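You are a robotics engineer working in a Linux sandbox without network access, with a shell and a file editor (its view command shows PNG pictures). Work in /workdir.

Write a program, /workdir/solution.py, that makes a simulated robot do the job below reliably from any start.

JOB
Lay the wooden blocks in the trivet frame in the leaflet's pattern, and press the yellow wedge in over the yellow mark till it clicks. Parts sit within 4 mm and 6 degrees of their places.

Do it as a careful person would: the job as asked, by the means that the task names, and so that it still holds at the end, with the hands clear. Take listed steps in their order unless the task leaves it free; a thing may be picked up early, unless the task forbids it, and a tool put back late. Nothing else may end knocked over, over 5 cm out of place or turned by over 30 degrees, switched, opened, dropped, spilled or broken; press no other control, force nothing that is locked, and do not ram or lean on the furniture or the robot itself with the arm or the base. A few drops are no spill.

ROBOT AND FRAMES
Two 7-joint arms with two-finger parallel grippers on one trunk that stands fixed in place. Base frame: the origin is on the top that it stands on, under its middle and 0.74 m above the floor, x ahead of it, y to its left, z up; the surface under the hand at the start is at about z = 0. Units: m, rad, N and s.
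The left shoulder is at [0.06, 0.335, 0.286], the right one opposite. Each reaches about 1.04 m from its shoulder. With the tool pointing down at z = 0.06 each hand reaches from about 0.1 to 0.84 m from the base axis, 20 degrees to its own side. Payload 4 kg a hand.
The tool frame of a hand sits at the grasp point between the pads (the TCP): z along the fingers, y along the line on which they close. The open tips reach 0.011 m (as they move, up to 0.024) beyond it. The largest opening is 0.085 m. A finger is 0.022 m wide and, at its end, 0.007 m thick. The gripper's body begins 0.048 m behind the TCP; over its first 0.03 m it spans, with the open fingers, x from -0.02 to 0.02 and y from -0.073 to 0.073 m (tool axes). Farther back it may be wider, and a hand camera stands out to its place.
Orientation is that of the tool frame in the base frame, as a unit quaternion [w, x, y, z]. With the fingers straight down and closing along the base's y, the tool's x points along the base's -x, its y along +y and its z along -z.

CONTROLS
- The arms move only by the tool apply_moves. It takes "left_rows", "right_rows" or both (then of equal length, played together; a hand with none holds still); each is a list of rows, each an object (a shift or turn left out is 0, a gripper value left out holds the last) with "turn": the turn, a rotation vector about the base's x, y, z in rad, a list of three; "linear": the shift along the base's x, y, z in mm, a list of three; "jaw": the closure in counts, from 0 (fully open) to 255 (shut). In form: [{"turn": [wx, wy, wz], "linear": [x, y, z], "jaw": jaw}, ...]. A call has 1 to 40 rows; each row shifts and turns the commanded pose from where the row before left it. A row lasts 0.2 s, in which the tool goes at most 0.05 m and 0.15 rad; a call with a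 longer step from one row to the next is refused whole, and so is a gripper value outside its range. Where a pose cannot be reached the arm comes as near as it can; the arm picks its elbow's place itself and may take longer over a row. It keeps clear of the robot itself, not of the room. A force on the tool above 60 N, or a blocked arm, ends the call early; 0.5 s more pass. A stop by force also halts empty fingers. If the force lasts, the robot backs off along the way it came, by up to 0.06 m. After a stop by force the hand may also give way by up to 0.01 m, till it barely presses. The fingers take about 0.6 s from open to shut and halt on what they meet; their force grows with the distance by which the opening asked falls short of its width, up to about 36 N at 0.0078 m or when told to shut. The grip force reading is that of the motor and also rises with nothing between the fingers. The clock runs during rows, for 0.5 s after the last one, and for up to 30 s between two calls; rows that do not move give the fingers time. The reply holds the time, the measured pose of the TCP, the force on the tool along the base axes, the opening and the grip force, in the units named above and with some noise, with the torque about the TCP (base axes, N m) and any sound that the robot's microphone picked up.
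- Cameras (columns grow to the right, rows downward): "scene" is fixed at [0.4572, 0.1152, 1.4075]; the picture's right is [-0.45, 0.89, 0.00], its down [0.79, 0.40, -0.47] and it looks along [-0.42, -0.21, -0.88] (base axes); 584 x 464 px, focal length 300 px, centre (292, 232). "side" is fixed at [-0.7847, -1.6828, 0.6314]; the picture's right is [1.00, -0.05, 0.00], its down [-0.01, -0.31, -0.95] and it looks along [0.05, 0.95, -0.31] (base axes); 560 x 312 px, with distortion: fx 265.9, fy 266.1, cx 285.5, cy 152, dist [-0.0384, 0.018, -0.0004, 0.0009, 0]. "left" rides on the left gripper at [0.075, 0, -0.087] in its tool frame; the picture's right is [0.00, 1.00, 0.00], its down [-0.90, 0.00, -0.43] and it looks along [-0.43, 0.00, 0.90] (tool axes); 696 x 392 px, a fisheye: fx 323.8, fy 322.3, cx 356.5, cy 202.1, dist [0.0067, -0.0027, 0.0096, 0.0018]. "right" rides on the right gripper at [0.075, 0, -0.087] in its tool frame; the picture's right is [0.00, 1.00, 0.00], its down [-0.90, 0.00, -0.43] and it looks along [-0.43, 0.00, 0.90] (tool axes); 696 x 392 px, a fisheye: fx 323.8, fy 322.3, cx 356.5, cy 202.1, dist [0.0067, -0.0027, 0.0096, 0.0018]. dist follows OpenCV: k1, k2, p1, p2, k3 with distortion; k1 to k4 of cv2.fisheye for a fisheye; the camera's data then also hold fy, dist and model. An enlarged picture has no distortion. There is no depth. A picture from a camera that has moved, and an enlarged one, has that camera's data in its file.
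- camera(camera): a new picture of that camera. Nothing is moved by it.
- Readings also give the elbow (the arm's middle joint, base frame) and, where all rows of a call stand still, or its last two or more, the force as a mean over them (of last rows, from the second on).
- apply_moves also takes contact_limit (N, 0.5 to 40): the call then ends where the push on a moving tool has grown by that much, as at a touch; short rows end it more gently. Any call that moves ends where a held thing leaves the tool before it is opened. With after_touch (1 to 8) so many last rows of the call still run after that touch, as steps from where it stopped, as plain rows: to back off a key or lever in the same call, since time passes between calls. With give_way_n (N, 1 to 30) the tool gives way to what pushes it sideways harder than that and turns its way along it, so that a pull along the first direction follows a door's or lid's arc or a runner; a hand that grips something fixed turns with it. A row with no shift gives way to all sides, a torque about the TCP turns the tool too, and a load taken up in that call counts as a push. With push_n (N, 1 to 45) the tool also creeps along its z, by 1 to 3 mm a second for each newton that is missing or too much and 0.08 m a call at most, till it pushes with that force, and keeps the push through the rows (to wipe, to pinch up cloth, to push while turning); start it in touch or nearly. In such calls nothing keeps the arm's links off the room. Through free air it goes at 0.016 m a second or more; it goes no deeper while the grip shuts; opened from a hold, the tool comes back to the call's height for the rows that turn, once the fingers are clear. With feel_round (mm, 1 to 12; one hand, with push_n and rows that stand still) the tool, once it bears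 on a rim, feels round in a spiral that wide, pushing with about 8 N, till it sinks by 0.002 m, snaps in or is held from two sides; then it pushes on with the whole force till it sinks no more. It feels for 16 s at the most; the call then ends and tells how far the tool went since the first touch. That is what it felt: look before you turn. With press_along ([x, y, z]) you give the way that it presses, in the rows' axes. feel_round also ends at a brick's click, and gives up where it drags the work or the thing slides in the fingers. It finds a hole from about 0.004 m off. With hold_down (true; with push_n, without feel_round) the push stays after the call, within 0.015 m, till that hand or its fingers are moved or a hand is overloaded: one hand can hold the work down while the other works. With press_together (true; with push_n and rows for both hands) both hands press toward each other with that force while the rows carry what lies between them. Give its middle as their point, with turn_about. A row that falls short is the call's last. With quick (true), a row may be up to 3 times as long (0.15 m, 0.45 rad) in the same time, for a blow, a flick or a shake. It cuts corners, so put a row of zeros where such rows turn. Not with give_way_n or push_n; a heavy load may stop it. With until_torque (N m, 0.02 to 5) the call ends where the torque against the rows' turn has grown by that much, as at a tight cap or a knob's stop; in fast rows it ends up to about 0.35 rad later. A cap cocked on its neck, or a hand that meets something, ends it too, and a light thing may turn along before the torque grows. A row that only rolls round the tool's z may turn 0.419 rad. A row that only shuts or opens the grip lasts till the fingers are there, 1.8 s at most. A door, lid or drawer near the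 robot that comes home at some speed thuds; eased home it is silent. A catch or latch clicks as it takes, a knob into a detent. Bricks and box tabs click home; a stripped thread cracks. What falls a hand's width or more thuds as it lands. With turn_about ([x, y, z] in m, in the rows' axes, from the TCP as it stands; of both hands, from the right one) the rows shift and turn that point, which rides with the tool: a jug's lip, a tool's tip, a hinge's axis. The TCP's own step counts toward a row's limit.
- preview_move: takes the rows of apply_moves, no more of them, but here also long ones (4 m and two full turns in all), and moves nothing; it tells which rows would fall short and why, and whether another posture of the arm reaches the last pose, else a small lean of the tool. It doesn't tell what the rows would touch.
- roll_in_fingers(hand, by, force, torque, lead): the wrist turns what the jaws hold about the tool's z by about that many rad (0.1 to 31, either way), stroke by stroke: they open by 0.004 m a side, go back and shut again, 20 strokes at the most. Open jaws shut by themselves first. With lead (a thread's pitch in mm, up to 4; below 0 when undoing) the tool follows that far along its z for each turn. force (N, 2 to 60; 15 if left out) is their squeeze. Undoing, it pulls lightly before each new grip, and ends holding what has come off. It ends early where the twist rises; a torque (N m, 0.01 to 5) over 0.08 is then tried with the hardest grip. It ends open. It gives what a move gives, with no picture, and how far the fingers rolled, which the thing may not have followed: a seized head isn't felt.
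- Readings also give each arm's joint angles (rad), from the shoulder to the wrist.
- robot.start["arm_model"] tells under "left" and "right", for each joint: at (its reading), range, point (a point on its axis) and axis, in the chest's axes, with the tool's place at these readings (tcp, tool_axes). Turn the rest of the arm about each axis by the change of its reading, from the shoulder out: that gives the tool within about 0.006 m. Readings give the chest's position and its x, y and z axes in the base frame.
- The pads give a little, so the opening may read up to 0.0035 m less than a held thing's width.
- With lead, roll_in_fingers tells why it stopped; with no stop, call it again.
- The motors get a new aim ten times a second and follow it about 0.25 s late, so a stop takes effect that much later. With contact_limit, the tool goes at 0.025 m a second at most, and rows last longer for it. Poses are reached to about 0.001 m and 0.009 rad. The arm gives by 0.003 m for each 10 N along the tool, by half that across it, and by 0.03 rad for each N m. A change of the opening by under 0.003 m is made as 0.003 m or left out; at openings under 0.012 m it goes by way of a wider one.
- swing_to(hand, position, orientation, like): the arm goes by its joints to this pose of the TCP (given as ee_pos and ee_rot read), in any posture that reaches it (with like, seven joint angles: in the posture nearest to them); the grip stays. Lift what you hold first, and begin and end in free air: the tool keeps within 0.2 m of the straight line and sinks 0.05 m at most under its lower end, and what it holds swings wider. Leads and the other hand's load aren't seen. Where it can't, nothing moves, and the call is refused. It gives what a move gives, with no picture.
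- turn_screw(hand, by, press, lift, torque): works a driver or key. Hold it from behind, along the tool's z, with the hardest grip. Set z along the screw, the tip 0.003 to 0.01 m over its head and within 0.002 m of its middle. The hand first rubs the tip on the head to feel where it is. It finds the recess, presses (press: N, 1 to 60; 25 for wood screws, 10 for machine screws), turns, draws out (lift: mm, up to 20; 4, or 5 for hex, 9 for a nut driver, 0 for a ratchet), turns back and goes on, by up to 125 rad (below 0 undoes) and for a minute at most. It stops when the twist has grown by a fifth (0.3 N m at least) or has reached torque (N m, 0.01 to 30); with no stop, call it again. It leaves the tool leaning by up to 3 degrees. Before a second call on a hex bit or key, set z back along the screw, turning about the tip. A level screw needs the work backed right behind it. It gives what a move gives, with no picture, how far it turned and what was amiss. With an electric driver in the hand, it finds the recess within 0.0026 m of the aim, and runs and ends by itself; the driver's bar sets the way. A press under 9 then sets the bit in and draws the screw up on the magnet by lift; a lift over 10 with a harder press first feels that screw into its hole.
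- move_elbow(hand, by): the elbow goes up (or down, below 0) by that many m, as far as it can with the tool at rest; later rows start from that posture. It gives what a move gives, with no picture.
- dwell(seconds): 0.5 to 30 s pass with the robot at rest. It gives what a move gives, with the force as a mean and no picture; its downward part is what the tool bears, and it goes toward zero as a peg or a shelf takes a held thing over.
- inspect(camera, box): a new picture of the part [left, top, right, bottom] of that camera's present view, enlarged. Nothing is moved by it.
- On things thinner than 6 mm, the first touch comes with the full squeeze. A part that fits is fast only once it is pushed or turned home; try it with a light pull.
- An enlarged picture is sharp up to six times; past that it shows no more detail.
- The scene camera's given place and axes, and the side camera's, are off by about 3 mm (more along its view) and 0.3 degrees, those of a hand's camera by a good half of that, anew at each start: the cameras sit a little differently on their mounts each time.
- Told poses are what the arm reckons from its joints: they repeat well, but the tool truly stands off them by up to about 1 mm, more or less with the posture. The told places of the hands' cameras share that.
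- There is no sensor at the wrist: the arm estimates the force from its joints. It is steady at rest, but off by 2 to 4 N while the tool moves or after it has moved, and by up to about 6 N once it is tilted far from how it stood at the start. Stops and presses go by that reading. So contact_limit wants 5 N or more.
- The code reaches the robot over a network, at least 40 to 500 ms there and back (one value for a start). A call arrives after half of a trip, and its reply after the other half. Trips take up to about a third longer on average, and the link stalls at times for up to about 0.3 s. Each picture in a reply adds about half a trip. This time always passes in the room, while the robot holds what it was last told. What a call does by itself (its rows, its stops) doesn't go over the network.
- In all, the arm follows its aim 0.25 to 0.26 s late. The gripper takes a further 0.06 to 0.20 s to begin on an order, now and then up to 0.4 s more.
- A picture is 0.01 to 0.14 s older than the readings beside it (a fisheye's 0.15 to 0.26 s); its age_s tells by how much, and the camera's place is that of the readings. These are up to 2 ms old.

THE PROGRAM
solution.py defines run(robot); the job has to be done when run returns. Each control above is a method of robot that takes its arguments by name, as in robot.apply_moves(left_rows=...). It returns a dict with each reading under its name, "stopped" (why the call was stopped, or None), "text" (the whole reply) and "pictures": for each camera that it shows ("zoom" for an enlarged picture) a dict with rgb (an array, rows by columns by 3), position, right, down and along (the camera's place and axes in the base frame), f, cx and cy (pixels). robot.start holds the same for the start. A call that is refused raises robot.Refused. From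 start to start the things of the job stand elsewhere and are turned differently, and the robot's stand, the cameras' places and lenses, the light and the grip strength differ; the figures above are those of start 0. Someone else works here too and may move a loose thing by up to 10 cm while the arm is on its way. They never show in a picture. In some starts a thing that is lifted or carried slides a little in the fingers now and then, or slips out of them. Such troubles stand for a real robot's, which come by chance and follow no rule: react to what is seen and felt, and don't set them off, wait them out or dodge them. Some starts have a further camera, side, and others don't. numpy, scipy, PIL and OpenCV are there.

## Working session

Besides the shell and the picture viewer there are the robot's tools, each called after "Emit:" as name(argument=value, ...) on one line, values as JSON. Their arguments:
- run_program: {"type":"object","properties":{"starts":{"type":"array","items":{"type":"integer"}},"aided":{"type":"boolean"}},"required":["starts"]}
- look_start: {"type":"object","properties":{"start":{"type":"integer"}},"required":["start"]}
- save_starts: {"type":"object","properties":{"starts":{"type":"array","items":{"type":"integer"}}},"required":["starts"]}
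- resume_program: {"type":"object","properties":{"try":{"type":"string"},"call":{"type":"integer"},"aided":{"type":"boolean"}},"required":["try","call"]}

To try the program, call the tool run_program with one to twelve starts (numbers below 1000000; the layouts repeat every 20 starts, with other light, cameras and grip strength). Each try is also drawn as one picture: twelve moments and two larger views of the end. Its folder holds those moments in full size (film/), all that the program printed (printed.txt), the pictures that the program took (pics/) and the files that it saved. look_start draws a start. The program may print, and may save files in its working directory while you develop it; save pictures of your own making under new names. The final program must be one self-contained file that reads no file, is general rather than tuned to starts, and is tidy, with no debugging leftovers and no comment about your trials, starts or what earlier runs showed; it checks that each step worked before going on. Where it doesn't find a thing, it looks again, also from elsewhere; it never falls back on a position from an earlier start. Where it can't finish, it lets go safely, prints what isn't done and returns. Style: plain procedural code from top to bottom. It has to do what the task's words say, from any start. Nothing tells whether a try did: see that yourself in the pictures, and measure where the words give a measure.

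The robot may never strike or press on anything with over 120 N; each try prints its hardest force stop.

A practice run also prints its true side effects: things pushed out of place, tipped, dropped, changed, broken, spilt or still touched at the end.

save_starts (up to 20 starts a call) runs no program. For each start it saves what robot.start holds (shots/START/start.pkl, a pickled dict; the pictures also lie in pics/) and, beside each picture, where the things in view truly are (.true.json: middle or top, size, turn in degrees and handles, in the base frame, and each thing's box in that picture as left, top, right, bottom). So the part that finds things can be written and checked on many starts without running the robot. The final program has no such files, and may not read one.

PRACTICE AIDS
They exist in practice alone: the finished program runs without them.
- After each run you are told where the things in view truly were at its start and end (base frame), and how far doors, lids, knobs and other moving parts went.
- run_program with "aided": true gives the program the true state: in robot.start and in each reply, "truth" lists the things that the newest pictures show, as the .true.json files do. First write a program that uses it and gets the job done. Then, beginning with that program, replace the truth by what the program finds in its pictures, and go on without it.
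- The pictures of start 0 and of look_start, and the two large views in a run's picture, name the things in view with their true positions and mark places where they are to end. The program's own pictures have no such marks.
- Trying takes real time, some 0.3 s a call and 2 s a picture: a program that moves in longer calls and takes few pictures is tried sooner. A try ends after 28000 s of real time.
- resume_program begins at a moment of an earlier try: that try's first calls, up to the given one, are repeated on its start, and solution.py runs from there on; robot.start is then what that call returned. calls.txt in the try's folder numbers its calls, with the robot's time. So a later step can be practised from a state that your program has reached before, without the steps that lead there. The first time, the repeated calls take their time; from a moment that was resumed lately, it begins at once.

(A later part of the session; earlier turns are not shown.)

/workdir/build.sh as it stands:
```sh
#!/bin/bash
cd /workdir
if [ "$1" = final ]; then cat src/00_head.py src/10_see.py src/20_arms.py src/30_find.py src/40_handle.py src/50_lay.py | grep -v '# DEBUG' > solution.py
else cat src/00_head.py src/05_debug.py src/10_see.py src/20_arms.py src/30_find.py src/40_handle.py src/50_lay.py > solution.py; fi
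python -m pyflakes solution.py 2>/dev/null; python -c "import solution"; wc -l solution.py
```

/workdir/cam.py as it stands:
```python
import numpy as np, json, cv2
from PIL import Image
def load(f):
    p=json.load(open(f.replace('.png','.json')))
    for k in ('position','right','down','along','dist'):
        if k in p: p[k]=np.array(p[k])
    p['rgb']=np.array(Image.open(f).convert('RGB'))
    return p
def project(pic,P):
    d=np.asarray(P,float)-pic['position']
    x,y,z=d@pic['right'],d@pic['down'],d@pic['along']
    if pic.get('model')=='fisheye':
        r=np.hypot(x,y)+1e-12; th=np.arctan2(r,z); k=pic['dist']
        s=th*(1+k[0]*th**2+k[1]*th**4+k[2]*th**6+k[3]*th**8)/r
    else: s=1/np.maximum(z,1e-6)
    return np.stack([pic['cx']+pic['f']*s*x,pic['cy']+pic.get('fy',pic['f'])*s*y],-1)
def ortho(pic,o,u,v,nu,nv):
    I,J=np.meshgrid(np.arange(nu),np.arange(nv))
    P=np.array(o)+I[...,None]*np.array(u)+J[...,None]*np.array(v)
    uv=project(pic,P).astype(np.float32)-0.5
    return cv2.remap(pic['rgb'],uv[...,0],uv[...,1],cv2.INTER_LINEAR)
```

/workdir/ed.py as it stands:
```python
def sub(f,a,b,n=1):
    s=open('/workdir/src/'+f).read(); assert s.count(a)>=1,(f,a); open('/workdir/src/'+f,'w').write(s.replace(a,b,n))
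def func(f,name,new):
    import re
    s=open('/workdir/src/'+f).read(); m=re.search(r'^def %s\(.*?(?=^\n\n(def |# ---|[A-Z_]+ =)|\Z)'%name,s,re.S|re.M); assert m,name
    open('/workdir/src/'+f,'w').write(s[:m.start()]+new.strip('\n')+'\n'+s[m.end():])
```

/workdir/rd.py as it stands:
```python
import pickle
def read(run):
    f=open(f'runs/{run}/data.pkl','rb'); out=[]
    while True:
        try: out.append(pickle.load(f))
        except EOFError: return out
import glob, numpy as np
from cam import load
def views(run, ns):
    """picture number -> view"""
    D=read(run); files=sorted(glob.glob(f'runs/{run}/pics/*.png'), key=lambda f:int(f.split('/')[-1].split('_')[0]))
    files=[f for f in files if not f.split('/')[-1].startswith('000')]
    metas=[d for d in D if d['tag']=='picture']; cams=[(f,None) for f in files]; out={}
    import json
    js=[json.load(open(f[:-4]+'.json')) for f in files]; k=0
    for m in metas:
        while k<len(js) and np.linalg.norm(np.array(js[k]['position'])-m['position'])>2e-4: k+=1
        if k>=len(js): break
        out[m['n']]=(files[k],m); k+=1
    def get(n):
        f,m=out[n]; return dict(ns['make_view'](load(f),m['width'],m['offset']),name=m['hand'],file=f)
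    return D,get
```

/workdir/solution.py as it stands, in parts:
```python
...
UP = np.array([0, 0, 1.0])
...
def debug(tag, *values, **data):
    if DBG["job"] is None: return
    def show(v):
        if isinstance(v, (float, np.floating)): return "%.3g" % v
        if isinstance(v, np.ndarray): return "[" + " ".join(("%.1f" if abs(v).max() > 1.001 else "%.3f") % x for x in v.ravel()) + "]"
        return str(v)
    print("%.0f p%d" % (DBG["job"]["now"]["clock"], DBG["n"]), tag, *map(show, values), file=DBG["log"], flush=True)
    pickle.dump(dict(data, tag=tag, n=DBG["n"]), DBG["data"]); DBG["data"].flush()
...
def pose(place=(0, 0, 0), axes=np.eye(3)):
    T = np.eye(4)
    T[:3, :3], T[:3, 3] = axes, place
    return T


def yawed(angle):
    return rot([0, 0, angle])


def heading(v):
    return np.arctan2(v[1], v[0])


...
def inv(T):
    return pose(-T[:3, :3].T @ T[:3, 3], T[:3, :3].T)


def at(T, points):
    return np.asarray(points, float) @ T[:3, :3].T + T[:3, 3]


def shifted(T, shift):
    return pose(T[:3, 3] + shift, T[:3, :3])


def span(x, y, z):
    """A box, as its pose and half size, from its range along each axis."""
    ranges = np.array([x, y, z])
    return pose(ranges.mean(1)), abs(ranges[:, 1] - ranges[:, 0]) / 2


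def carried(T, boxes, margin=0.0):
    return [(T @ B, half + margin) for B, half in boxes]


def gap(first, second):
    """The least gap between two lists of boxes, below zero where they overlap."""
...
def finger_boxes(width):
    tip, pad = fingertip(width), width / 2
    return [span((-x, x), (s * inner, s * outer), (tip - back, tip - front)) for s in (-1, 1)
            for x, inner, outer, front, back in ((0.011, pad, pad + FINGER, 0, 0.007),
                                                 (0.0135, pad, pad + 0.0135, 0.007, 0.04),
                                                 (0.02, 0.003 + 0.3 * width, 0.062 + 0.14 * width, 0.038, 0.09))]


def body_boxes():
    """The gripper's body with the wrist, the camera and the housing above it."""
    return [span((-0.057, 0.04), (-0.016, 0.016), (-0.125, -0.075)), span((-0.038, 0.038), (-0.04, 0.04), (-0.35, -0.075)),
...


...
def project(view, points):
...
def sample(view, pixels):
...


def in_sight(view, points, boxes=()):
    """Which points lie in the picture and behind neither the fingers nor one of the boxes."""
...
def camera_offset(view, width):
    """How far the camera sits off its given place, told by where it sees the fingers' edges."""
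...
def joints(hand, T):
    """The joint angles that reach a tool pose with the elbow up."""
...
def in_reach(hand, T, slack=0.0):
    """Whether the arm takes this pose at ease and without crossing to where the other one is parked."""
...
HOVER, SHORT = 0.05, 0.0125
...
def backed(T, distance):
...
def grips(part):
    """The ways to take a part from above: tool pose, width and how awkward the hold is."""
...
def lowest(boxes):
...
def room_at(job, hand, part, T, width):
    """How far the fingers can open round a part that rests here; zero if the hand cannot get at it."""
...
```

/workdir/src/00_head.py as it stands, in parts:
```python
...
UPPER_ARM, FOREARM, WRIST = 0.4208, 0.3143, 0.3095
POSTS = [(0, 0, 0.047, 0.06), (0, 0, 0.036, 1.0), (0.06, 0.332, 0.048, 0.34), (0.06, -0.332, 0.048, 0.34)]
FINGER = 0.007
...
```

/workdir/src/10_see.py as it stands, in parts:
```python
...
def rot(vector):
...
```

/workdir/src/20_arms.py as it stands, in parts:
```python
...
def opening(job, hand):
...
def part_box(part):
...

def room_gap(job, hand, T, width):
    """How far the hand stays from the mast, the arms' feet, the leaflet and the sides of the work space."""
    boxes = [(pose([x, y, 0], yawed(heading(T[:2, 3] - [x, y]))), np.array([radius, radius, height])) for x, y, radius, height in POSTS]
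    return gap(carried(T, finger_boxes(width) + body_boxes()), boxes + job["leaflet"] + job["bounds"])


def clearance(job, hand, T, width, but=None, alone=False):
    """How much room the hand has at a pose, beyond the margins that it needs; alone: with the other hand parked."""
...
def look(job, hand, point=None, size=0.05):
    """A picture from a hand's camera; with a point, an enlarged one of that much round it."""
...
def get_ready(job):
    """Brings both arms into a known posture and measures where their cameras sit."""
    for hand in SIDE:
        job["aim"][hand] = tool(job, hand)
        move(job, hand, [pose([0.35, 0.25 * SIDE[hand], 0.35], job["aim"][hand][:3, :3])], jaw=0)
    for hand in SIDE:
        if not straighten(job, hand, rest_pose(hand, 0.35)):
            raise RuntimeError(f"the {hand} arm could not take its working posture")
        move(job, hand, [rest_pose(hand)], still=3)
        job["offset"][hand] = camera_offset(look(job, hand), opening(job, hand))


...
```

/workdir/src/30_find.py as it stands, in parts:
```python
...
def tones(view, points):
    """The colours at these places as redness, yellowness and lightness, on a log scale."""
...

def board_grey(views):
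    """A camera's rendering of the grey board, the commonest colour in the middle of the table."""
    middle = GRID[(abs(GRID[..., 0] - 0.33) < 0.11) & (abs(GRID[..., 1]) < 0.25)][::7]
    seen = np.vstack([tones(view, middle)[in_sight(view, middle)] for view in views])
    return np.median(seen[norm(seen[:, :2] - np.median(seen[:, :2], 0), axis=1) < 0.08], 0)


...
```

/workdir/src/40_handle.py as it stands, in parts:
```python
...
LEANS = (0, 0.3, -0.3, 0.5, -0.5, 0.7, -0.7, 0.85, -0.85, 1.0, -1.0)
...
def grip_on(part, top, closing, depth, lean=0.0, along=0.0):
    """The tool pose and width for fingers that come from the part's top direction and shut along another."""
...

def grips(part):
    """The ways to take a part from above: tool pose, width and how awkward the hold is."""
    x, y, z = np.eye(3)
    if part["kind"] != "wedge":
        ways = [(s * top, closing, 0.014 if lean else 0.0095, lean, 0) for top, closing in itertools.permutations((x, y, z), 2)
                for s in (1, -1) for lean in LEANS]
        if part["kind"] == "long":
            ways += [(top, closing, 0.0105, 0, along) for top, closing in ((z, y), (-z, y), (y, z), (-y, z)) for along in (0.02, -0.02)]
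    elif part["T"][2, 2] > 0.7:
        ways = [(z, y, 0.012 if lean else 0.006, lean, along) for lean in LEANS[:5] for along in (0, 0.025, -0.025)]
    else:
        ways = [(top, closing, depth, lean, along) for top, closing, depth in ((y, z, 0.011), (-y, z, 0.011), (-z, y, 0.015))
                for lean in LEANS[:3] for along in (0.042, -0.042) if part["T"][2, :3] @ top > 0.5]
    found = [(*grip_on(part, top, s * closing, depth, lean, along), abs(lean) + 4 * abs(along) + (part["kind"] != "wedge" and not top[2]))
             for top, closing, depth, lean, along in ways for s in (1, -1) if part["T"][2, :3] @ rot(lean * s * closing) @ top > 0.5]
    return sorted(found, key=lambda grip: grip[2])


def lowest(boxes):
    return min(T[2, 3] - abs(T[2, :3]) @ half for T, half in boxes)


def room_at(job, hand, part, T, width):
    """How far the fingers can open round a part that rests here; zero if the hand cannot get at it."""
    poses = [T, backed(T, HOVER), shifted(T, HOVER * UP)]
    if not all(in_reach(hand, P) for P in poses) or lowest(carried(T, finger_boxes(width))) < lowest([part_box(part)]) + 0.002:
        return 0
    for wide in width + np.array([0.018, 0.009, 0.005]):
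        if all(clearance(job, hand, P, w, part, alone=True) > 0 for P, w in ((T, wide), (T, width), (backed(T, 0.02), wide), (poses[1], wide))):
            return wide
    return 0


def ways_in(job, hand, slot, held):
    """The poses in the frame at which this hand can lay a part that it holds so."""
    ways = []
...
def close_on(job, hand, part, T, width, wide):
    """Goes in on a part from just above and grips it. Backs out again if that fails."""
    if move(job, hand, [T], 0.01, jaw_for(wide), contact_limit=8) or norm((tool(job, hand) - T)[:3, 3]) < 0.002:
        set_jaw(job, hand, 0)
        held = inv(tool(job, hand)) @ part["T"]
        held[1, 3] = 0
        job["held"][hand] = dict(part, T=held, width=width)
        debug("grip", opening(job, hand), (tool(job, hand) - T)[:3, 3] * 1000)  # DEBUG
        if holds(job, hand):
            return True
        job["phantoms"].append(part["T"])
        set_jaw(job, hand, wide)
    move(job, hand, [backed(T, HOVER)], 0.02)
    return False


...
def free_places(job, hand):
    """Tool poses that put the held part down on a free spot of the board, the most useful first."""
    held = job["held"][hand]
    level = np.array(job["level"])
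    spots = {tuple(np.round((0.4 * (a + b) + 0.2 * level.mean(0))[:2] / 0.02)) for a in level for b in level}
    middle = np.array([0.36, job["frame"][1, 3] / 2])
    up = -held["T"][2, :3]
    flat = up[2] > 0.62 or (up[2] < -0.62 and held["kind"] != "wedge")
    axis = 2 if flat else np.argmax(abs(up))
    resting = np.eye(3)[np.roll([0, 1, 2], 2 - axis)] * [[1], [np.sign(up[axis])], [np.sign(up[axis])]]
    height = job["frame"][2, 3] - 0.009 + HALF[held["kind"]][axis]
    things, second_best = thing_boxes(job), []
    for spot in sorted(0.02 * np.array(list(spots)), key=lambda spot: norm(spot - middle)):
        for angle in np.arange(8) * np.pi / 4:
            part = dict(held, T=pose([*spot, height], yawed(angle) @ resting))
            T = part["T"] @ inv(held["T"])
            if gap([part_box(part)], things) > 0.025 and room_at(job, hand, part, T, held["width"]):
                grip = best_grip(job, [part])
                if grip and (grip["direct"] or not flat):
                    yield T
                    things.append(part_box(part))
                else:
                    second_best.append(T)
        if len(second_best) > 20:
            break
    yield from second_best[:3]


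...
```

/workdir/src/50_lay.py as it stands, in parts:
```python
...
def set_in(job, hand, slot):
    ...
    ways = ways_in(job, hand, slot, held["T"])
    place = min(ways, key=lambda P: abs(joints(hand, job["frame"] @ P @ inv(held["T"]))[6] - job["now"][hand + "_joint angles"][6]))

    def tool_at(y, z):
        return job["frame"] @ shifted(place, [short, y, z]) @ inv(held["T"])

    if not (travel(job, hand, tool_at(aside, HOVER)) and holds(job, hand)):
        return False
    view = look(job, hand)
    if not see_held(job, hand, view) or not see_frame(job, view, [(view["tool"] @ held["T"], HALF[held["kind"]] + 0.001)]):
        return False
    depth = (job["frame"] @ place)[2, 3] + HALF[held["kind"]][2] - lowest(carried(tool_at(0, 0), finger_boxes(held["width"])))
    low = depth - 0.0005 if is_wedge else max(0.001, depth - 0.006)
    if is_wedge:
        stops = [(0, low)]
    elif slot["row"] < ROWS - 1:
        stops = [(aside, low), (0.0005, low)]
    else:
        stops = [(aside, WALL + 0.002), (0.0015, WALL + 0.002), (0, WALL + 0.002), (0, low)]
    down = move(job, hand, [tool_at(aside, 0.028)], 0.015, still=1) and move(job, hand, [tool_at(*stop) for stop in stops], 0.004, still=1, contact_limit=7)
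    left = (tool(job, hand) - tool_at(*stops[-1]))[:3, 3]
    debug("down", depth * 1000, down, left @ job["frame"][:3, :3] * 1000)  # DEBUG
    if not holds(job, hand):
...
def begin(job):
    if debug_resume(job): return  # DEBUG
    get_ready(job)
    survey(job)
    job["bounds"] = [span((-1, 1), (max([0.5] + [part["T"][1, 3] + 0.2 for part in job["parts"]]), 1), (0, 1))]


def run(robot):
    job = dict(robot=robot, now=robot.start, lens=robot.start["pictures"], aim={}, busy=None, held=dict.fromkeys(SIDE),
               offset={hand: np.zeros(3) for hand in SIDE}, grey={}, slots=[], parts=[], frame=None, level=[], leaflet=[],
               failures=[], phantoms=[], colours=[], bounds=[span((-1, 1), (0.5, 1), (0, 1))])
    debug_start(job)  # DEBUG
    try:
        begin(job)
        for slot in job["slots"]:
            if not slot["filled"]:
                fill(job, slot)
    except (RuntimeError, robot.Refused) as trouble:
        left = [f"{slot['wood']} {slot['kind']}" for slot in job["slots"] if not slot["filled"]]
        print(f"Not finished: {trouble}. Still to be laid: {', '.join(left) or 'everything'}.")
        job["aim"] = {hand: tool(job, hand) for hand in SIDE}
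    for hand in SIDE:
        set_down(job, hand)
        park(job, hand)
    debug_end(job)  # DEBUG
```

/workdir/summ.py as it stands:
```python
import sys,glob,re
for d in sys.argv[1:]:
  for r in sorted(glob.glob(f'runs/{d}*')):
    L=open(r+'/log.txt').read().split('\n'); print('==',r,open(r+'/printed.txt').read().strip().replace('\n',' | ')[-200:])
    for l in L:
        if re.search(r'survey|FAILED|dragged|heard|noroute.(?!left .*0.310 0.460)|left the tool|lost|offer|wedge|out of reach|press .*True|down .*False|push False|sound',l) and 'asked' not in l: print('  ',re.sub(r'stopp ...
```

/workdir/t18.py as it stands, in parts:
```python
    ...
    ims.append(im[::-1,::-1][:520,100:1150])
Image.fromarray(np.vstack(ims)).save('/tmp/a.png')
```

```bash
cd /workdir && cat > t20.py <<'EOF'
from solution import *
np.set_printoptions(precision=2,suppress=True,linewidth=150)
job=dict(parts=[],frame=None,leaflet=[],bounds=[span((-1,1),(0.59,1),(0,1))],slots=[],now=dict(left_width=.085,right_width=.085))
for x,y,yaw in((.145,.396,143),(.127,.393,15),(.14,.39,30),(.14,.39,45),(.14,.39,65)):
    part=dict(kind='square',T=pose([x,y,.011],yawed(np.radians(yaw)))); print(x,y,yaw)
    for T,w,a in grips(part):
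        if -T[0,2]<.1 or T[2,0]<0 or a>1.01 or a<.6: continue
        P=[T,backed(T,HOVER),shifted(T,HOVER*UP)]
        F=carried(T,finger_boxes(w+.005)+body_boxes())
        post=gap(F,[(pose([.06,.332,0],yawed(heading(T[:2,3]-[.06,.332]))),np.array([.048,.048,.34]))])
        print('  lean',a,'back',-T[:2,2],'reach',[int(in_reach('left',p)) for p in P],joints('left',T),'post %.3f wall %.3f board %.3f'%(post,gap(carried(P[1],body_boxes()),job['bounds']),lowest(carried(T,body_boxes()))), 'OK' if room_at(job,'left',part,T,w) else '')
EOF
python t20.py
```

```text
0.145 0.396 143
  lean 0.7 back [0.39 0.51] reach [0, 0, 0] [-0.83  0.78  0.    2.29 -0.09  0.77  3.13] post 0.043 wall -0.074 board 0.054 
  lean 0.7 back [ 0.51 -0.39] reach [0, 0, 0] [0.26 0.79 0.   2.45 0.43 0.61 3.08] post 0.002 wall 0.192 board 0.054 
  lean 0.85 back [0.45 0.6 ] reach [0, 0, 0] [-0.84  0.89  0.    2.15 -0.08  0.94  3.13] post 0.052 wall -0.109 board 0.039 
  lean 0.85 back [ 0.6  -0.45] reach [0, 0, 0] [0.31 0.89 0.   2.32 0.36 0.78 3.11] post 0.007 wall 0.211 board 0.039 
  lean 1.0 back [0.51 0.67] reach [0, 0, 0] [-0.85  1.01  0.    2.02 -0.07  1.11  3.13] post 0.057 wall -0.139 board 0.023 
  lean 1.0 back [ 0.67 -0.51] reach [0, 0, 0] [0.34 1.01 0.   2.2  0.31 0.94 3.12] post 0.013 wall 0.229 board 0.023 
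0.127 0.393 15
  lean 0.7 back [ 0.17 -0.62] reach [0, 0, 0] [0.89 0.86 0.   2.68 0.83 0.36 2.68] post -0.044 wall 0.213 board 0.054 
  lean 0.7 back [0.62 0.17] reach [0, 0, 0] [-0.39  0.78  0.    2.35  0.13  0.71 -3.14] post 0.025 wall 0.079 board 0.054 
  lean 0.85 back [ 0.19 -0.73] reach [0, 0, 0] [0.96 0.95 0.   2.55 0.54 0.52 2.9 ] post -0.043 wall 0.241 board 0.039 
  lean 0.85 back [0.73 0.19] reach [0, 0, 0] [-0.38  0.89  0.    2.21  0.11  0.89 -3.14] post 0.032 wall 0.068 board 0.039 
  lean 1.0 back [ 0.22 -0.81] reach [0, 0, 0] [1.   1.05 0.   2.42 0.41 0.69 2.99] post -0.041 wall 0.270 board 0.023 
  lean 1.0 back [0.81 0.22] reach [0, 0, 0] [-0.37  1.01  0.    2.08  0.1   1.05 -3.14] post 0.037 wall 0.058 board 0.023 
0.14 0.39 30
  lean 0.7 back [ 0.32 -0.56] reach [0, 0, 0] [0.62 0.81 0.   2.57 0.6  0.49 2.94] post -0.016 wall 0.210 board 0.054 
  lean 0.7 back [0.56 0.32] reach [0, 0, 0] [-0.55  0.78  0.    2.3   0.02  0.76 -3.14] post 0.038 wall 0.013 board 0.054 
  lean 0.85 back [ 0.38 -0.65] reach [0, 0, 0] [0.68 0.91 0.   2.44 0.46 0.66 3.02] post -0.015 wall 0.235 board 0.039 
  lean 0.85 back [0.65 0.38] reach [0, 0, 0] [-0.55  0.89  0.    2.17  0.02  0.93 -3.14] post 0.048 wall -0.009 board 0.039 
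  lean 1.0 back [ 0.42 -0.73] reach [0, 0, 0] [0.72 1.02 0.   2.31 0.38 0.82 3.06] post -0.013 wall 0.261 board 0.023 
  lean 1.0 back [0.73 0.42] reach [0, 0, 0] [-0.54  1.01  0.    2.03  0.02  1.1  -3.14] post 0.053 wall -0.028 board 0.023 
0.14 0.39 45
  lean 0.7 back [ 0.46 -0.46] reach [0, 0, 0] [0.4  0.79 0.   2.49 0.47 0.57 3.04] post -0.010 wall 0.203 board 0.054 
  lean 0.7 back [0.46 0.46] reach [0, 0, 0] [-0.73  0.78  0.    2.3  -0.05  0.75  3.14] post 0.037 wall -0.044 board 0.054 
  lean 0.85 back [ 0.53 -0.53] reach [0, 0, 0] [0.45 0.9  0.   2.37 0.38 0.73 3.08] post -0.005 wall 0.224 board 0.039 
  lean 0.85 back [0.53 0.53] reach [0, 0, 0] [-0.74  0.89  0.    2.17 -0.05  0.93  3.14] post 0.047 wall -0.076 board 0.039 
  lean 1.0 back [ 0.6 -0.6] reach [0, 0, 0] [0.48 1.01 0.   2.24 0.32 0.9  3.1 ] post -0.000 wall 0.245 board 0.023 
  lean 1.0 back [0.6 0.6] reach [0, 0, 0] [-0.74  1.01  0.    2.04 -0.04  1.1   3.14] post 0.052 wall -0.102 board 0.023 
0.14 0.39 65
  lean 0.7 back [ 0.58 -0.27] reach [0, 0, 0] [0.13 0.78 0.   2.41 0.32 0.65 3.12] post 0.005 wall 0.181 board 0.054 
  lean 0.7 back [0.27 0.58] reach [0, 0, 0] [-0.97  0.78  0.    2.33 -0.16  0.73  3.13] post 0.033 wall -0.094 board 0.054 
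  lean 0.85 back [ 0.68 -0.32] reach [0, 0, 0] [0.17 0.89 0.   2.28 0.27 0.82 3.13] post 0.012 wall 0.195 board 0.039 
  lean 0.85 back [0.32 0.68] reach [0, 0, 0] [-0.99  0.89  0.    2.2  -0.14  0.9   3.13] post 0.040 wall -0.134 board 0.039 
  lean 1.0 back [ 0.76 -0.36] reach [0, 0, 0] [0.19 1.   0.   2.15 0.24 0.98 3.14] post 0.020 wall 0.209 board 0.023 
  lean 1.0 back [0.36 0.76] reach [0, 0, 0] [-1.    1.01  0.    2.07 -0.13  1.07  3.13] post 0.045 wall -0.168 board 0.023 
```

```bash
cd /workdir && cat > t21.py <<'EOF'
from solution import *
from rd import *; from PIL import Image
import sys
G=np.stack(np.meshgrid(np.arange(.6,0,-.003),np.arange(1.1,-.1,-.003),0,indexing='ij'),-1)[:,:,0]; ims=[]
for run in sys.argv[1:]:
    D,get=views(run,globals()); v=get(3)
    im=(sample(v,project(v,G))*in_sight(v,G)[...,None]).astype(np.uint8).copy()
    for y in (.5,.6,.7,.8,.9): j=int((1.1-y)/.003); im[:14,j]=(255,0,0); cv2.putText(im,str(y),(j-10,26),0,.35,(255,0,0))
    P=[d for d in D if d['tag']=='survey'][0]['parts']; cv2.putText(im,run[4:]+' b%.2f'%(max(p['T'][1,3] for p in P)+.2),(5,190),0,.45,(0,0,255)); ims.append(im)
Image.fromarray(np.vstack([np.hstack(ims[i:i+3]) for i in range(0,len(ims),3)])).save('/tmp/a.png')
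EOF
python t21.py 017_start23 017_start57 017_start26 017_start34 016_start22 016_start25 017_start30 017_start38 017_start28
```

```text
(no output)
```

View /tmp/a.png

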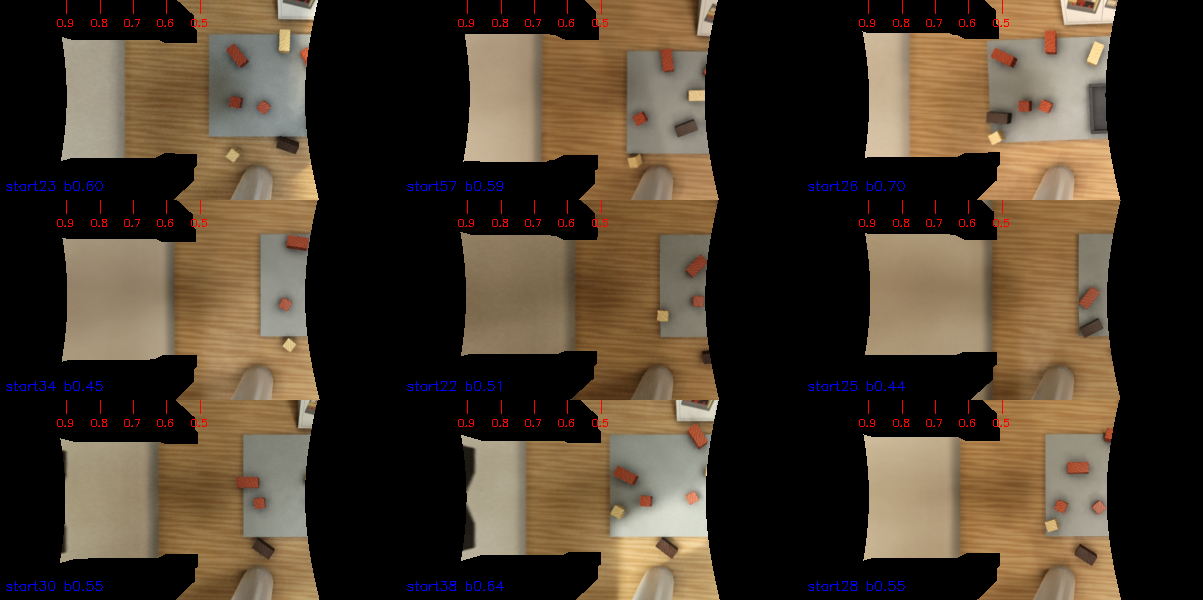

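```bash
cd /workdir && python - <<'EOF'
from ed import *
func('20_arms.py','room_gap','''
def room_gap(job, T, width):
    """How far the hand stays from the mast, the arms' feet, the leaflet and the wall."""
    boxes = carried(T, finger_boxes(width) + body_boxes())
    posts = min((norm(np.maximum(abs(at(inv(B), POSTS[:, :3])) - half, 0), axis=1) - POSTS[:, 3]).min() for B, half in boxes)
    return min(posts, gap(boxes, job["leaflet"] + job["wall"]))
''')
for f in ('20_arms.py','40_handle.py','50_lay.py'):
    s=open('src/'+f).read(); open('src/'+f,'w').write(s.replace('room_gap(job, hand, ','room_gap(job, '))
sub('00_head.py','POSTS = [(0, 0, 0.047, 0.06), (0, 0, 0.036, 1.0), (0.06, 0.332, 0.048, 0.34), (0.06, -0.332, 0.048, 0.34)]',
'''POSTS = np.array([(x, y, z, radius) for x, y, radius, height in
                  ((0, 0, 0.047, 0.06), (0, 0, 0.036, 1.0), (0.06, 0.332, 0.048, 0.34), (0.06, -0.332, 0.048, 0.34))
                  for z in np.arange(0, height + 0.01, 0.015)])''')
sub('20_arms.py','''    """Brings both arms into a known posture and measures where their cameras sit."""''','''    """Brings both arms into a known posture and measures where their cameras sit and where the wall is."""''')
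sub('20_arms.py','''        job["offset"][hand] = camera_offset(look(job, hand), opening(job, hand))
''','''        view = look(job, hand)
        job["offset"][hand] = camera_offset(view, opening(job, hand))
        if hand == "left":
            end = table_end(view)
            debug("end", end)  # DEBUG
            job["wall"] = [span((-1, 1), (end - 0.015, 2), (0, 1)), span((-1, 0.15), (end - 0.09, 2), (0.1, 1))]
''')
sub('30_find.py','def board_grey(views):','''def table_end(view):
    """How far to the left the table's wood reaches."""
    strip = np.stack(np.meshgrid(np.arange(0.2, 0.45, 0.01), np.arange(0.48, 0.85, 0.004), 0, indexing="ij"), -1)[:, :, 0]
    warmth = np.ma.median(np.ma.array(tones(view, strip)[..., :2].sum(-1), mask=~in_sight(view, strip)), 0)
    return strip[0, np.argmin(warmth[6:] - warmth[:-6]), 1]


def board_grey(views):''')
sub('50_lay.py','''    job["bounds"] = [span((-1, 1), (max([0.5] + [part["T"][1, 3] + 0.2 for part in job["parts"]]), 1), (0, 1))]
''','')
sub('50_lay.py','bounds=[span((-1, 1), (0.5, 1), (0, 1))]','wall=[]')
sub('40_handle.py','flat = up[2] > 0.62 or (up[2] < -0.62 and','flat = up[2] > 0.5 or (up[2] < -0.5 and')
EOF
./build.sh; cat > t22.py <<'EOF'
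from solution import *
from rd import *
import glob
for r in sorted(glob.glob('runs/01[67]_*')):
    run=r[5:]; D,get=views(run,globals()); v=get(1); S=[d for d in D if d['tag']=='survey']
    strip = np.stack(np.meshgrid(np.arange(0.2, 0.45, 0.01), np.arange(0.48, 0.85, 0.004), 0, indexing="ij"), -1)[:, :, 0]
    w = np.ma.median(np.ma.array(tones(v, strip)[..., :2].sum(-1), mask=~in_sight(v, strip)), 0); d=w[6:]-w[:-6]; k=d.argmin()
    print(run,'%.3f'%table_end(v),'step %.2f next %.2f seen %d'%(d[k],min(d[abs(np.arange(len(d))-k)>9]),in_sight(v,strip).sum(0).min()),S and '%.2f'%max(p['T'][1,3] for p in S[0]['parts']))
EOF
python t22.py; sed -i 's/bounds=\[span((-1,1),(0.59,1),(0,1))\]/wall=[span((-1,1),(0.645,1),(0,1))]/' t19.py; python t19.py
```

```text
1478 solution.py
016_start20 0.612 step -0.56 next -0.01 seen 25 0.33
016_start22 0.572 step -0.58 next -0.02 seen 25 0.31
016_start25 0.516 step -0.57 next -0.02 seen 25 0.24
016_start35 0.660 step -0.63 next -0.03 seen 25 0.37
016_start36 0.616 step -0.67 next -0.02 seen 25 0.33
016_start37 0.668 step -0.56 next -0.01 seen 25 []
017_start21 0.620 step -0.61 next -0.01 seen 25 0.34
017_start23 0.720 step -0.57 next -0.02 seen 25 0.40
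017_start24 0.712 step -0.58 next -0.02 seen 25 0.41
017_start26 0.768 step -0.57 next -0.02 seen 25 0.50
017_start27 0.620 step -0.57 next -0.01 seen 25 0.34
017_start28 0.616 step -0.56 next -0.01 seen 25 0.35
017_start30 0.616 step -0.59 next -0.01 seen 25 0.35
017_start31 0.612 step -0.58 next -0.02 seen 25 0.32
017_start34 0.568 step -0.54 next -0.02 seen 25 0.25
017_start38 0.712 step -0.58 next -0.02 seen 25 0.44
017_start39 0.564 step -0.54 next -0.04 seen 25 0.25
017_start57 0.668 step -0.57 next -0.02 seen 25 0.39
square 48 45 42 39 36 33 30 27 24 21 18 15
  0.22  .  .  .  .  .  .  .  .  .  .  .  .
  0.20  .  .  .  .  .  .  .  .  .  .  .  .
  0.18  .  .  .  .  .  .  .  .  .  .  .  .
  0.16  .  .  .  .  .  .  .  .  .  .  .  .
  0.14  .  1  1  .  .  .  .  .  .  .  .  .
  0.12  3  2  3  2 ## ## ##  .  .  .  .  .
  0.10  5  4  6  7 ## ## ##  1  .  .  .  .
  0.08  6  6  8 ## ## ## ## ##  1  .  .  .
long 48 45 42 39 36 33 30 27 24 21 18 15
  0.22  .  .  .  .  .  .  .  .  .  .  .  .
  0.20  .  .  .  .  .  .  .  .  .  .  .  .
  0.18  .  .  .  .  .  .  .  .  .  .  .  .
  0.16  .  .  .  .  .  .  .  .  .  .  .  .
  0.14  .  1  .  .  .  .  .  .  .  .  .  .
  0.12  2  2  2  3 ## ## ##  .  .  .  .  .
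  0.10  5  4  6  6 ## ## ##  1  .  .  .  .
  0.08  5  6  9 ## ## ## ## ##  1  .  .  .
```

```bash
cd /workdir && python - <<'EOF'
from ed import *
func('40_handle.py','grips','''
def grips(part):
    """The ways to take a part from above: tool pose, width and how awkward the hold is."""
    x, y, z = np.eye(3)
    if part["kind"] != "wedge":
        ways = [(s * top, closing, 0.014 if lean else 0.0095, lean, 0, skew)
                for top, closing in itertools.permutations((x, y, z), 2)
                for s in (1, -1) for lean in LEANS for skew in (0, 0.25, -0.25)]
        if part["kind"] == "long":
            ways += [(s * top, closing, 0.0105, 0, along, 0) for top, closing in ((z, y), (y, z))
                     for s in (1, -1) for along in (0.02, -0.02)]
    elif part["T"][2, 2] > 0.7:
        ways = [(z, y, 0.012 if lean else 0.006, lean, along, 0) for lean in LEANS[:5] for along in (0, 0.025, -0.025)]
    else:
        ways = [(top, closing, depth, lean, along, 0) for lean in LEANS[:3] for along in (0.042, -0.042)
                for top, closing, depth in ((y, z, 0.011), (-y, z, 0.011), (-z, y, 0.015))]
    found = []
    for (top, closing, depth, lean, along, skew), s in itertools.product(ways, (1, -1)):
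        if min(part["T"][2, :3] @ top, part["T"][2, :3] @ rot(lean * s * closing) @ top) > 0.5:
            turned = dict(part, T=part["T"] @ pose(axes=rot(skew * top)))
            awkward = abs(lean) + 4 * abs(along) + 10 * abs(skew) + (part["kind"] != "wedge" and not top[2])
            found.append((*grip_on(turned, top, s * closing, depth, lean, along), awkward))
    return sorted(found, key=lambda grip: grip[2])
''')
func('40_handle.py','room_at','''
def room_at(job, hand, part, T, width):
    """How far the fingers can open round a part that rests here; zero if the hand cannot get at it."""
    box, above = [part_box(part)], backed(T, HOVER)
    if (all(in_reach(hand, P) for P in (T, above, shifted(T, HOVER * UP)))
            and lowest(carried(T, finger_boxes(width))) > lowest(box) + 0.002):
        for wide in width + np.array([0.018, 0.009, 0.005]):
            stops = (T, wide), (T, width), (backed(T, 0.02), wide), (above, wide)
            if (all(clearance(job, hand, P, w, part, alone=True) > 0 for P, w in stops)
                    and gap(carried(T, finger_boxes(wide)), box) > 0.002):
                return wide
    return 0
''')
sub('40_handle.py','''        held[1, 3] = 0
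''','''        across = held[:3, np.argmax(abs(held[1, :3]))]
        held = pose(held[:3, 3] * [1, 0, 1], rot(np.cross(across, [0, np.sign(across[1]), 0])) @ held[:3, :3])
''')
EOF
./build.sh; time python t19.py; python summ.py 017_start21 | head -50
```

```text
1487 solution.py
square 48 45 42 39 36 33 30 27 24 21 18 15
  0.22  .  .  .  .  .  .  .  .  .  .  .  .
  0.20  .  .  .  .  .  .  .  .  .  .  .  .
  0.18  .  .  .  .  .  .  .  .  .  .  .  .
  0.16  .  .  .  .  .  .  .  .  .  .  .  .
  0.14  .  .  .  .  .  .  .  .  .  .  .  .
  0.12  .  .  .  2 ## ## ##  .  .  .  .  .
  0.10  2  1  4  8 ## ## ##  .  .  .  .  .
  0.08  3  3  6 ## ## ## ## ##  .  .  .  .
long 48 45 42 39 36 33 30 27 24 21 18 15
  0.22  .  .  .  .  .  .  .  .  .  .  .  .
  0.20  .  .  .  .  .  .  .  .  .  .  .  .
  0.18  .  .  .  .  .  .  .  .  .  .  .  .
  0.16  .  .  .  .  .  .  .  .  .  .  .  .
  0.14  .  .  .  .  .  .  .  .  .  .  .  .
  0.12  1  .  .  3 ## ## ##  .  .  .  .  .
  0.10  2  2  4  9 ## ## ##  .  .  .  .  .
  0.08  4  5  6 ## ## ## ## ##  .  .  .  .
== runs/017_start21 filled 15 pictures 246
   47 p10 survey 7 15 [0.266 -0.014 0.016]
   155 p20 reply right  4 (right hand): the held thing left the tool; 
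   155 p20 FAILED step
   155 p20 lost right 0.0074
   186 p28 survey 8 13 [0.267 -0.014 0.018]
   206 p30 FAILED step
   240 p38 survey 8 13 [0.266 -0.014 0.017]
   918 p105 FAILED step
   963 p113 survey 8 2 [0.265 -0.014 0.016]
   988 p115 FAILED step
   1028 p123 survey 8 2 [0.265 -0.014 0.016]
   1054 p125 FAILED step
   1093 p133 survey 8 2 [0.265 -0.014 0.016]
   1118 p135 FAILED step
   1157 p143 survey 8 2 [0.265 -0.014 0.016]
   1183 p145 FAILED step
   1224 p153 survey 8 2 [0.265 -0.014 0.016]
   1252 p155 FAILED step
   1294 p163 survey 8 2 [0.265 -0.014 0.016]
   1320 p165 FAILED step
   1362 p173 survey 8 2 [0.265 -0.014 0.016]
   1388 p175 FAILED step
   1428 p183 survey 8 2 [0.265 -0.014 0.016]
   1454 p185 FAILED step
   1495 p193 survey 8 2 [0.265 -0.014 0.017]
   1520 p195 FAILED step
   1561 p203 survey 8 2 [0.265 -0.014 0.016]
   1588 p205 FAILED step
   1628 p213 survey 8 2 [0.265 -0.014 0.016]
   1655 p215 FAILED step
   1694 p223 survey 8 2 [0.267 -0.014 0.017]
   1775 p231 plan right wedge yellow 0.631 True [0.222 -0.121 -0.967]
   1793 p233 examine wedge yellow right [0.452 0.017 0.016] [0.001 0.983 0.185] 0.687 [-1.5 -0.4 4.1]
   1793 p233 FAILED step
   1830 p241 survey 8 1 [0.267 -0.014 0.017]
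   1830 p241 plan right wedge yellow 0.621 True [0.117 -0.175 -0.978]
   1845 p243 examine wedge yellow right [0.452 0.018 0.016] [-0.000 1.000 0.000] 0.709 [-2.0 -0.9 0.6]
   1872 p244 offer 0.9 [-0.6 -0.3 1.6] [0.377 -0.277 0.299]
   1916 p246 reply left None ['heard: snap']
   1916 p246 press -1.31 [-3.1, 2.5, 17.7] True
real	0m38.897s
user	1m14.469s
sys	0m0.077s
```

```bash
cd /workdir && awk '($1>=135 && $1<=245) || ($1>=890 && $1<=1060)|| ($1>=1690 && $1<=1800)' runs/017_start21/log.txt | grep -v -E "state|noroute left .*0.460" | cut -c1-150; for r in 26 28 30 31 34 38 39 24 27; do python summ.py 017_start$r | grep -v -E "wedge|offer|snap|press"; done
```

```text
135 p17 push True [-0.332 -0.126 0.225] 0
138 p18 frame 0.787 [-0.187 -0.158 -0.112] [0.005 -0.014 0.038]
138 p18 slot 0.61 [0.175 0.358 0.240] [0.000 0.500] 0
138 p18 plan right long cherry 0.151 True [0.000 -0.000 -1.000]
144 p20 examine long cherry right [0.456 -0.132 0.020] [-0.000 0.000 1.000] 0.797 [0.033 -0.923 -0.147]
144 p20 colour [0.811 0.386 -0.744] [9.6 0.8 8.1]
151 p20 grip 0.0601 [-0.129 -0.535 -0.196]
155 p20 reply right stopped in row 4 (right hand): the held thing left the tool; the commanded pose is now the []
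155 p20 FAILED step
155 p20 lost right 0.0074
186 p28 survey 8 13 [0.267 -0.014 0.018]
186 p28 plan right long cherry 0.152 True [0.000 -0.000 -1.000]
206 p30 examine long cherry right [0.431 -0.098 0.020] [-0.000 0.000 1.000] 0.0101 [-2.5 5.6 0.0]
206 p30 FAILED step
240 p38 survey 8 13 [0.266 -0.014 0.017]
240 p38 plan right long cherry 0.145 True [0.000 -0.000 -1.000]
892 p102 frame 0.919 [0.084 0.028 -0.357] [-0.062 0.000 0.008]
892 p102 slot 0.428 [0.807 0.344 -0.471] [2.5 0.0] 0
897 p102 push True [0.4 -0.4 2.0] 0
900 p103 frame 0.917 [0.244 -0.222 -0.055] [-0.054 -0.007 0.089]
900 p103 slot 0.415 [0.797 0.336 -0.480] [0.000 -0.500] 0
900 p103 plan right long walnut 4.94 False [-0.065 -0.673 -0.737]
908 p105 examine long walnut right [0.188 -0.275 0.018] [-0.258 -0.112 0.960] 0.819 [-1.1 -0.7 -0.3]
908 p105 colour [0.148 0.157 -0.217] [2.4 3.2 2.6]
916 p105 grip 0.0601 [-0.555 0.386 -0.506]
918 p105 FAILED step
924 p105 reply right stopped in row 15 (right hand): the force on the tool changed by as much as was asked; the []
963 p113 survey 8 2 [0.265 -0.014 0.016]
963 p113 plan right long walnut 4.84 False [-0.085 -0.671 -0.736]
978 p115 examine long walnut right [0.187 -0.275 0.019] [-0.247 -0.118 0.962] 0.817 [-0.337 -0.443 0.565]
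978 p115 colour [0.144 0.157 -0.277] [2.5 3.2 2.5]
986 p115 grip 0.0597 [-0.208 0.430 0.049]
988 p115 FAILED step
994 p115 reply right stopped in row 15 (right hand): the force on the tool changed by as much as was asked; the []
1028 p123 survey 8 2 [0.265 -0.014 0.016]
1028 p123 plan right long walnut 4.81 False [-0.097 -0.666 -0.739]
1043 p125 examine long walnut right [0.186 -0.275 0.018] [-0.243 -0.117 0.963] 0.81 [-0.539 -0.411 0.890]
1043 p125 colour [0.141 0.150 -0.272] [2.5 3.1 2.4]
1051 p125 grip 0.0597 [1.4 0.9 -0.7]
1054 p125 FAILED step
1059 p125 reply right stopped in row 15 (right hand): the force on the tool changed by as much as was asked; the []
1694 p223 survey 8 2 [0.267 -0.014 0.017]
1694 p223 plan right long walnut 4.84 False [-0.102 -0.666 -0.739]
1710 p225 examine long walnut right [0.186 -0.280 0.018] [-0.236 -0.110 0.966] 0.817 [-0.921 -0.539 0.142]
1710 p225 colour [0.149 0.154 -0.326] [2.6 3.1 2.3]
1718 p225 grip 0.0601 [-0.515 -0.392 0.285]
1726 p226 slid -0.00471 [-1.1 -0.1 0.8] 0.461
1726 p226 held 0.861 [-0.689 -0.129 0.326] [0.149 0.689 -0.148]
1730 p226 reply right stopped in row 5 (right hand): the force on the tool changed by as much as was asked; the  []
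1732 p226 aside [0.400 -0.121 0.021]
1734 p226 plan right long walnut 0.1 True [-0.001 0.002 -1.000]
1739 p228 examine long walnut right [0.401 -0.122 0.019] [-0.000 -0.000 1.000] 0.889 [0.6 -1.7 -1.5]
1739 p228 colour [0.3 0.1 -1.3] [7.0 3.5 0.6]
1746 p228 grip 0.0597 [-0.031 -0.013 0.342]
1751 p229 slid -0.0102 [-0.008 0.316 -0.684] -1.16
1751 p229 held 0.736 [-0.514 0.188 -0.318] [0.0 1.8 -0.1]
1751 p229 frame 0.822 [-1.2 -0.6 -0.0] [-0.067 0.091 0.067]
1756 p229 down 10.2 True [0.899 0.199 -0.387]
1764 p229 push True [0.351 0.492 -0.133] 0
1767 p230 frame 0.79 [0.291 0.023 0.191] [-0.036 0.019 -0.011]
1767 p230 slot 0.526 [0.3 0.2 -1.3] [1.0 -2.0] -1
1772 p230 push True [0.307 0.934 1.000] 0
1775 p231 frame 0.789 [-0.194 0.183 0.097] [-0.030 0.009 0.022]
1775 p231 slot 0.549 [0.3 0.2 -1.4] [0.5 -2.0] 0
1775 p231 plan right wedge yellow 0.631 True [0.222 -0.121 -0.967]
1793 p233 examine wedge yellow right [0.452 0.017 0.016] [0.001 0.983 0.185] 0.687 [-1.5 -0.4 4.1]
1793 p233 FAILED step
== runs/017_start26 filled 15 pictures 107
   79 p10 noroute left [0.360 0.330 0.440] [0.370 0.500 0.200]
   104 p19 survey 16 15 [0.281 0.132 0.020]
   518 p65 FAILED step
   545 p73 survey 8 6 [0.281 0.132 0.018]
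== runs/017_start28 filled 15 pictures 104
   52 p10 survey 7 15 [0.260 -0.057 0.018]
   299 p34 down 6.64 False [0.4 -2.5 0.4]
   493 p54 reply right  3 (right hand): the held thing left the tool; 
   493 p54 lost right 0
   493 p54 FAILED step
   523 p62 survey 8 7 [0.259 -0.057 0.017]
== runs/017_start30 filled 15 pictures 101
   48 p10 survey 7 15 [0.284 -0.032 0.021]
   249 p30 lost right 0
   252 p30 FAILED step
   286 p38 survey 8 11 [0.284 -0.031 0.019]
== runs/017_start31 filled 15 pictures 104
   75 p10 noroute left [0.360 0.330 0.440] [0.370 0.500 0.200]
   102 p19 survey 16 15 [0.285 -0.032 0.021]
   870 p100 down 7.19 False [-0.830 -0.995 -0.443]
== runs/017_start34 filled 15 pictures 104
   81 p10 noroute left [0.360 0.330 0.440] [0.370 0.500 0.200]
   113 p19 survey 16 15 [0.284 -0.079 0.019]
== runs/017_start38 filled 15 pictures 102
   53 p10 survey 7 15 [0.265 0.046 0.019]
   446 p45 lost left 0
   449 p45 FAILED step
   484 p53 survey 8 9 [0.265 0.046 0.018]
== runs/017_start39 filled 15 pictures 145
   70 p10 noroute left [0.360 0.330 0.440] [0.370 0.500 0.200]
   95 p19 survey 16 15 [0.286 -0.078 0.018]
   417 p55 FAILED step
   443 p62 survey 7 8 [0.285 -0.078 0.017]
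   669 p88 down 10.3 False [-0.6 -6.2 9.7]
   670 p88 FAILED step
   732 p99 survey 7 3 [0.285 -0.079 0.016]
   791 p105 FAILED step
   824 p112 survey 7 2 [0.285 -0.078 0.016]
   901 p118 down 10.1 False [0.3 -5.6 5.7]
   902 p118 FAILED step
   939 p126 survey 7 2 [0.285 -0.078 0.016]
   1006 p133 FAILED step
   1038 p141 survey 7 1 [0.285 -0.078 0.016]
   1072 p144 down 6.58 False [-1.1 -0.3 1.9]
== runs/017_start24 filled 15 pictures 100
   76 p10 noroute left [0.360 0.330 0.440] [0.370 0.500 0.200]
   108 p19 survey 16 15 [0.285 0.067 0.021]
== runs/017_start27 filled 15 pictures 96
   80 p10 noroute left [0.360 0.330 0.440] [0.370 0.500 0.200]
   109 p19 survey 16 15 [0.285 -0.030 0.018]
```

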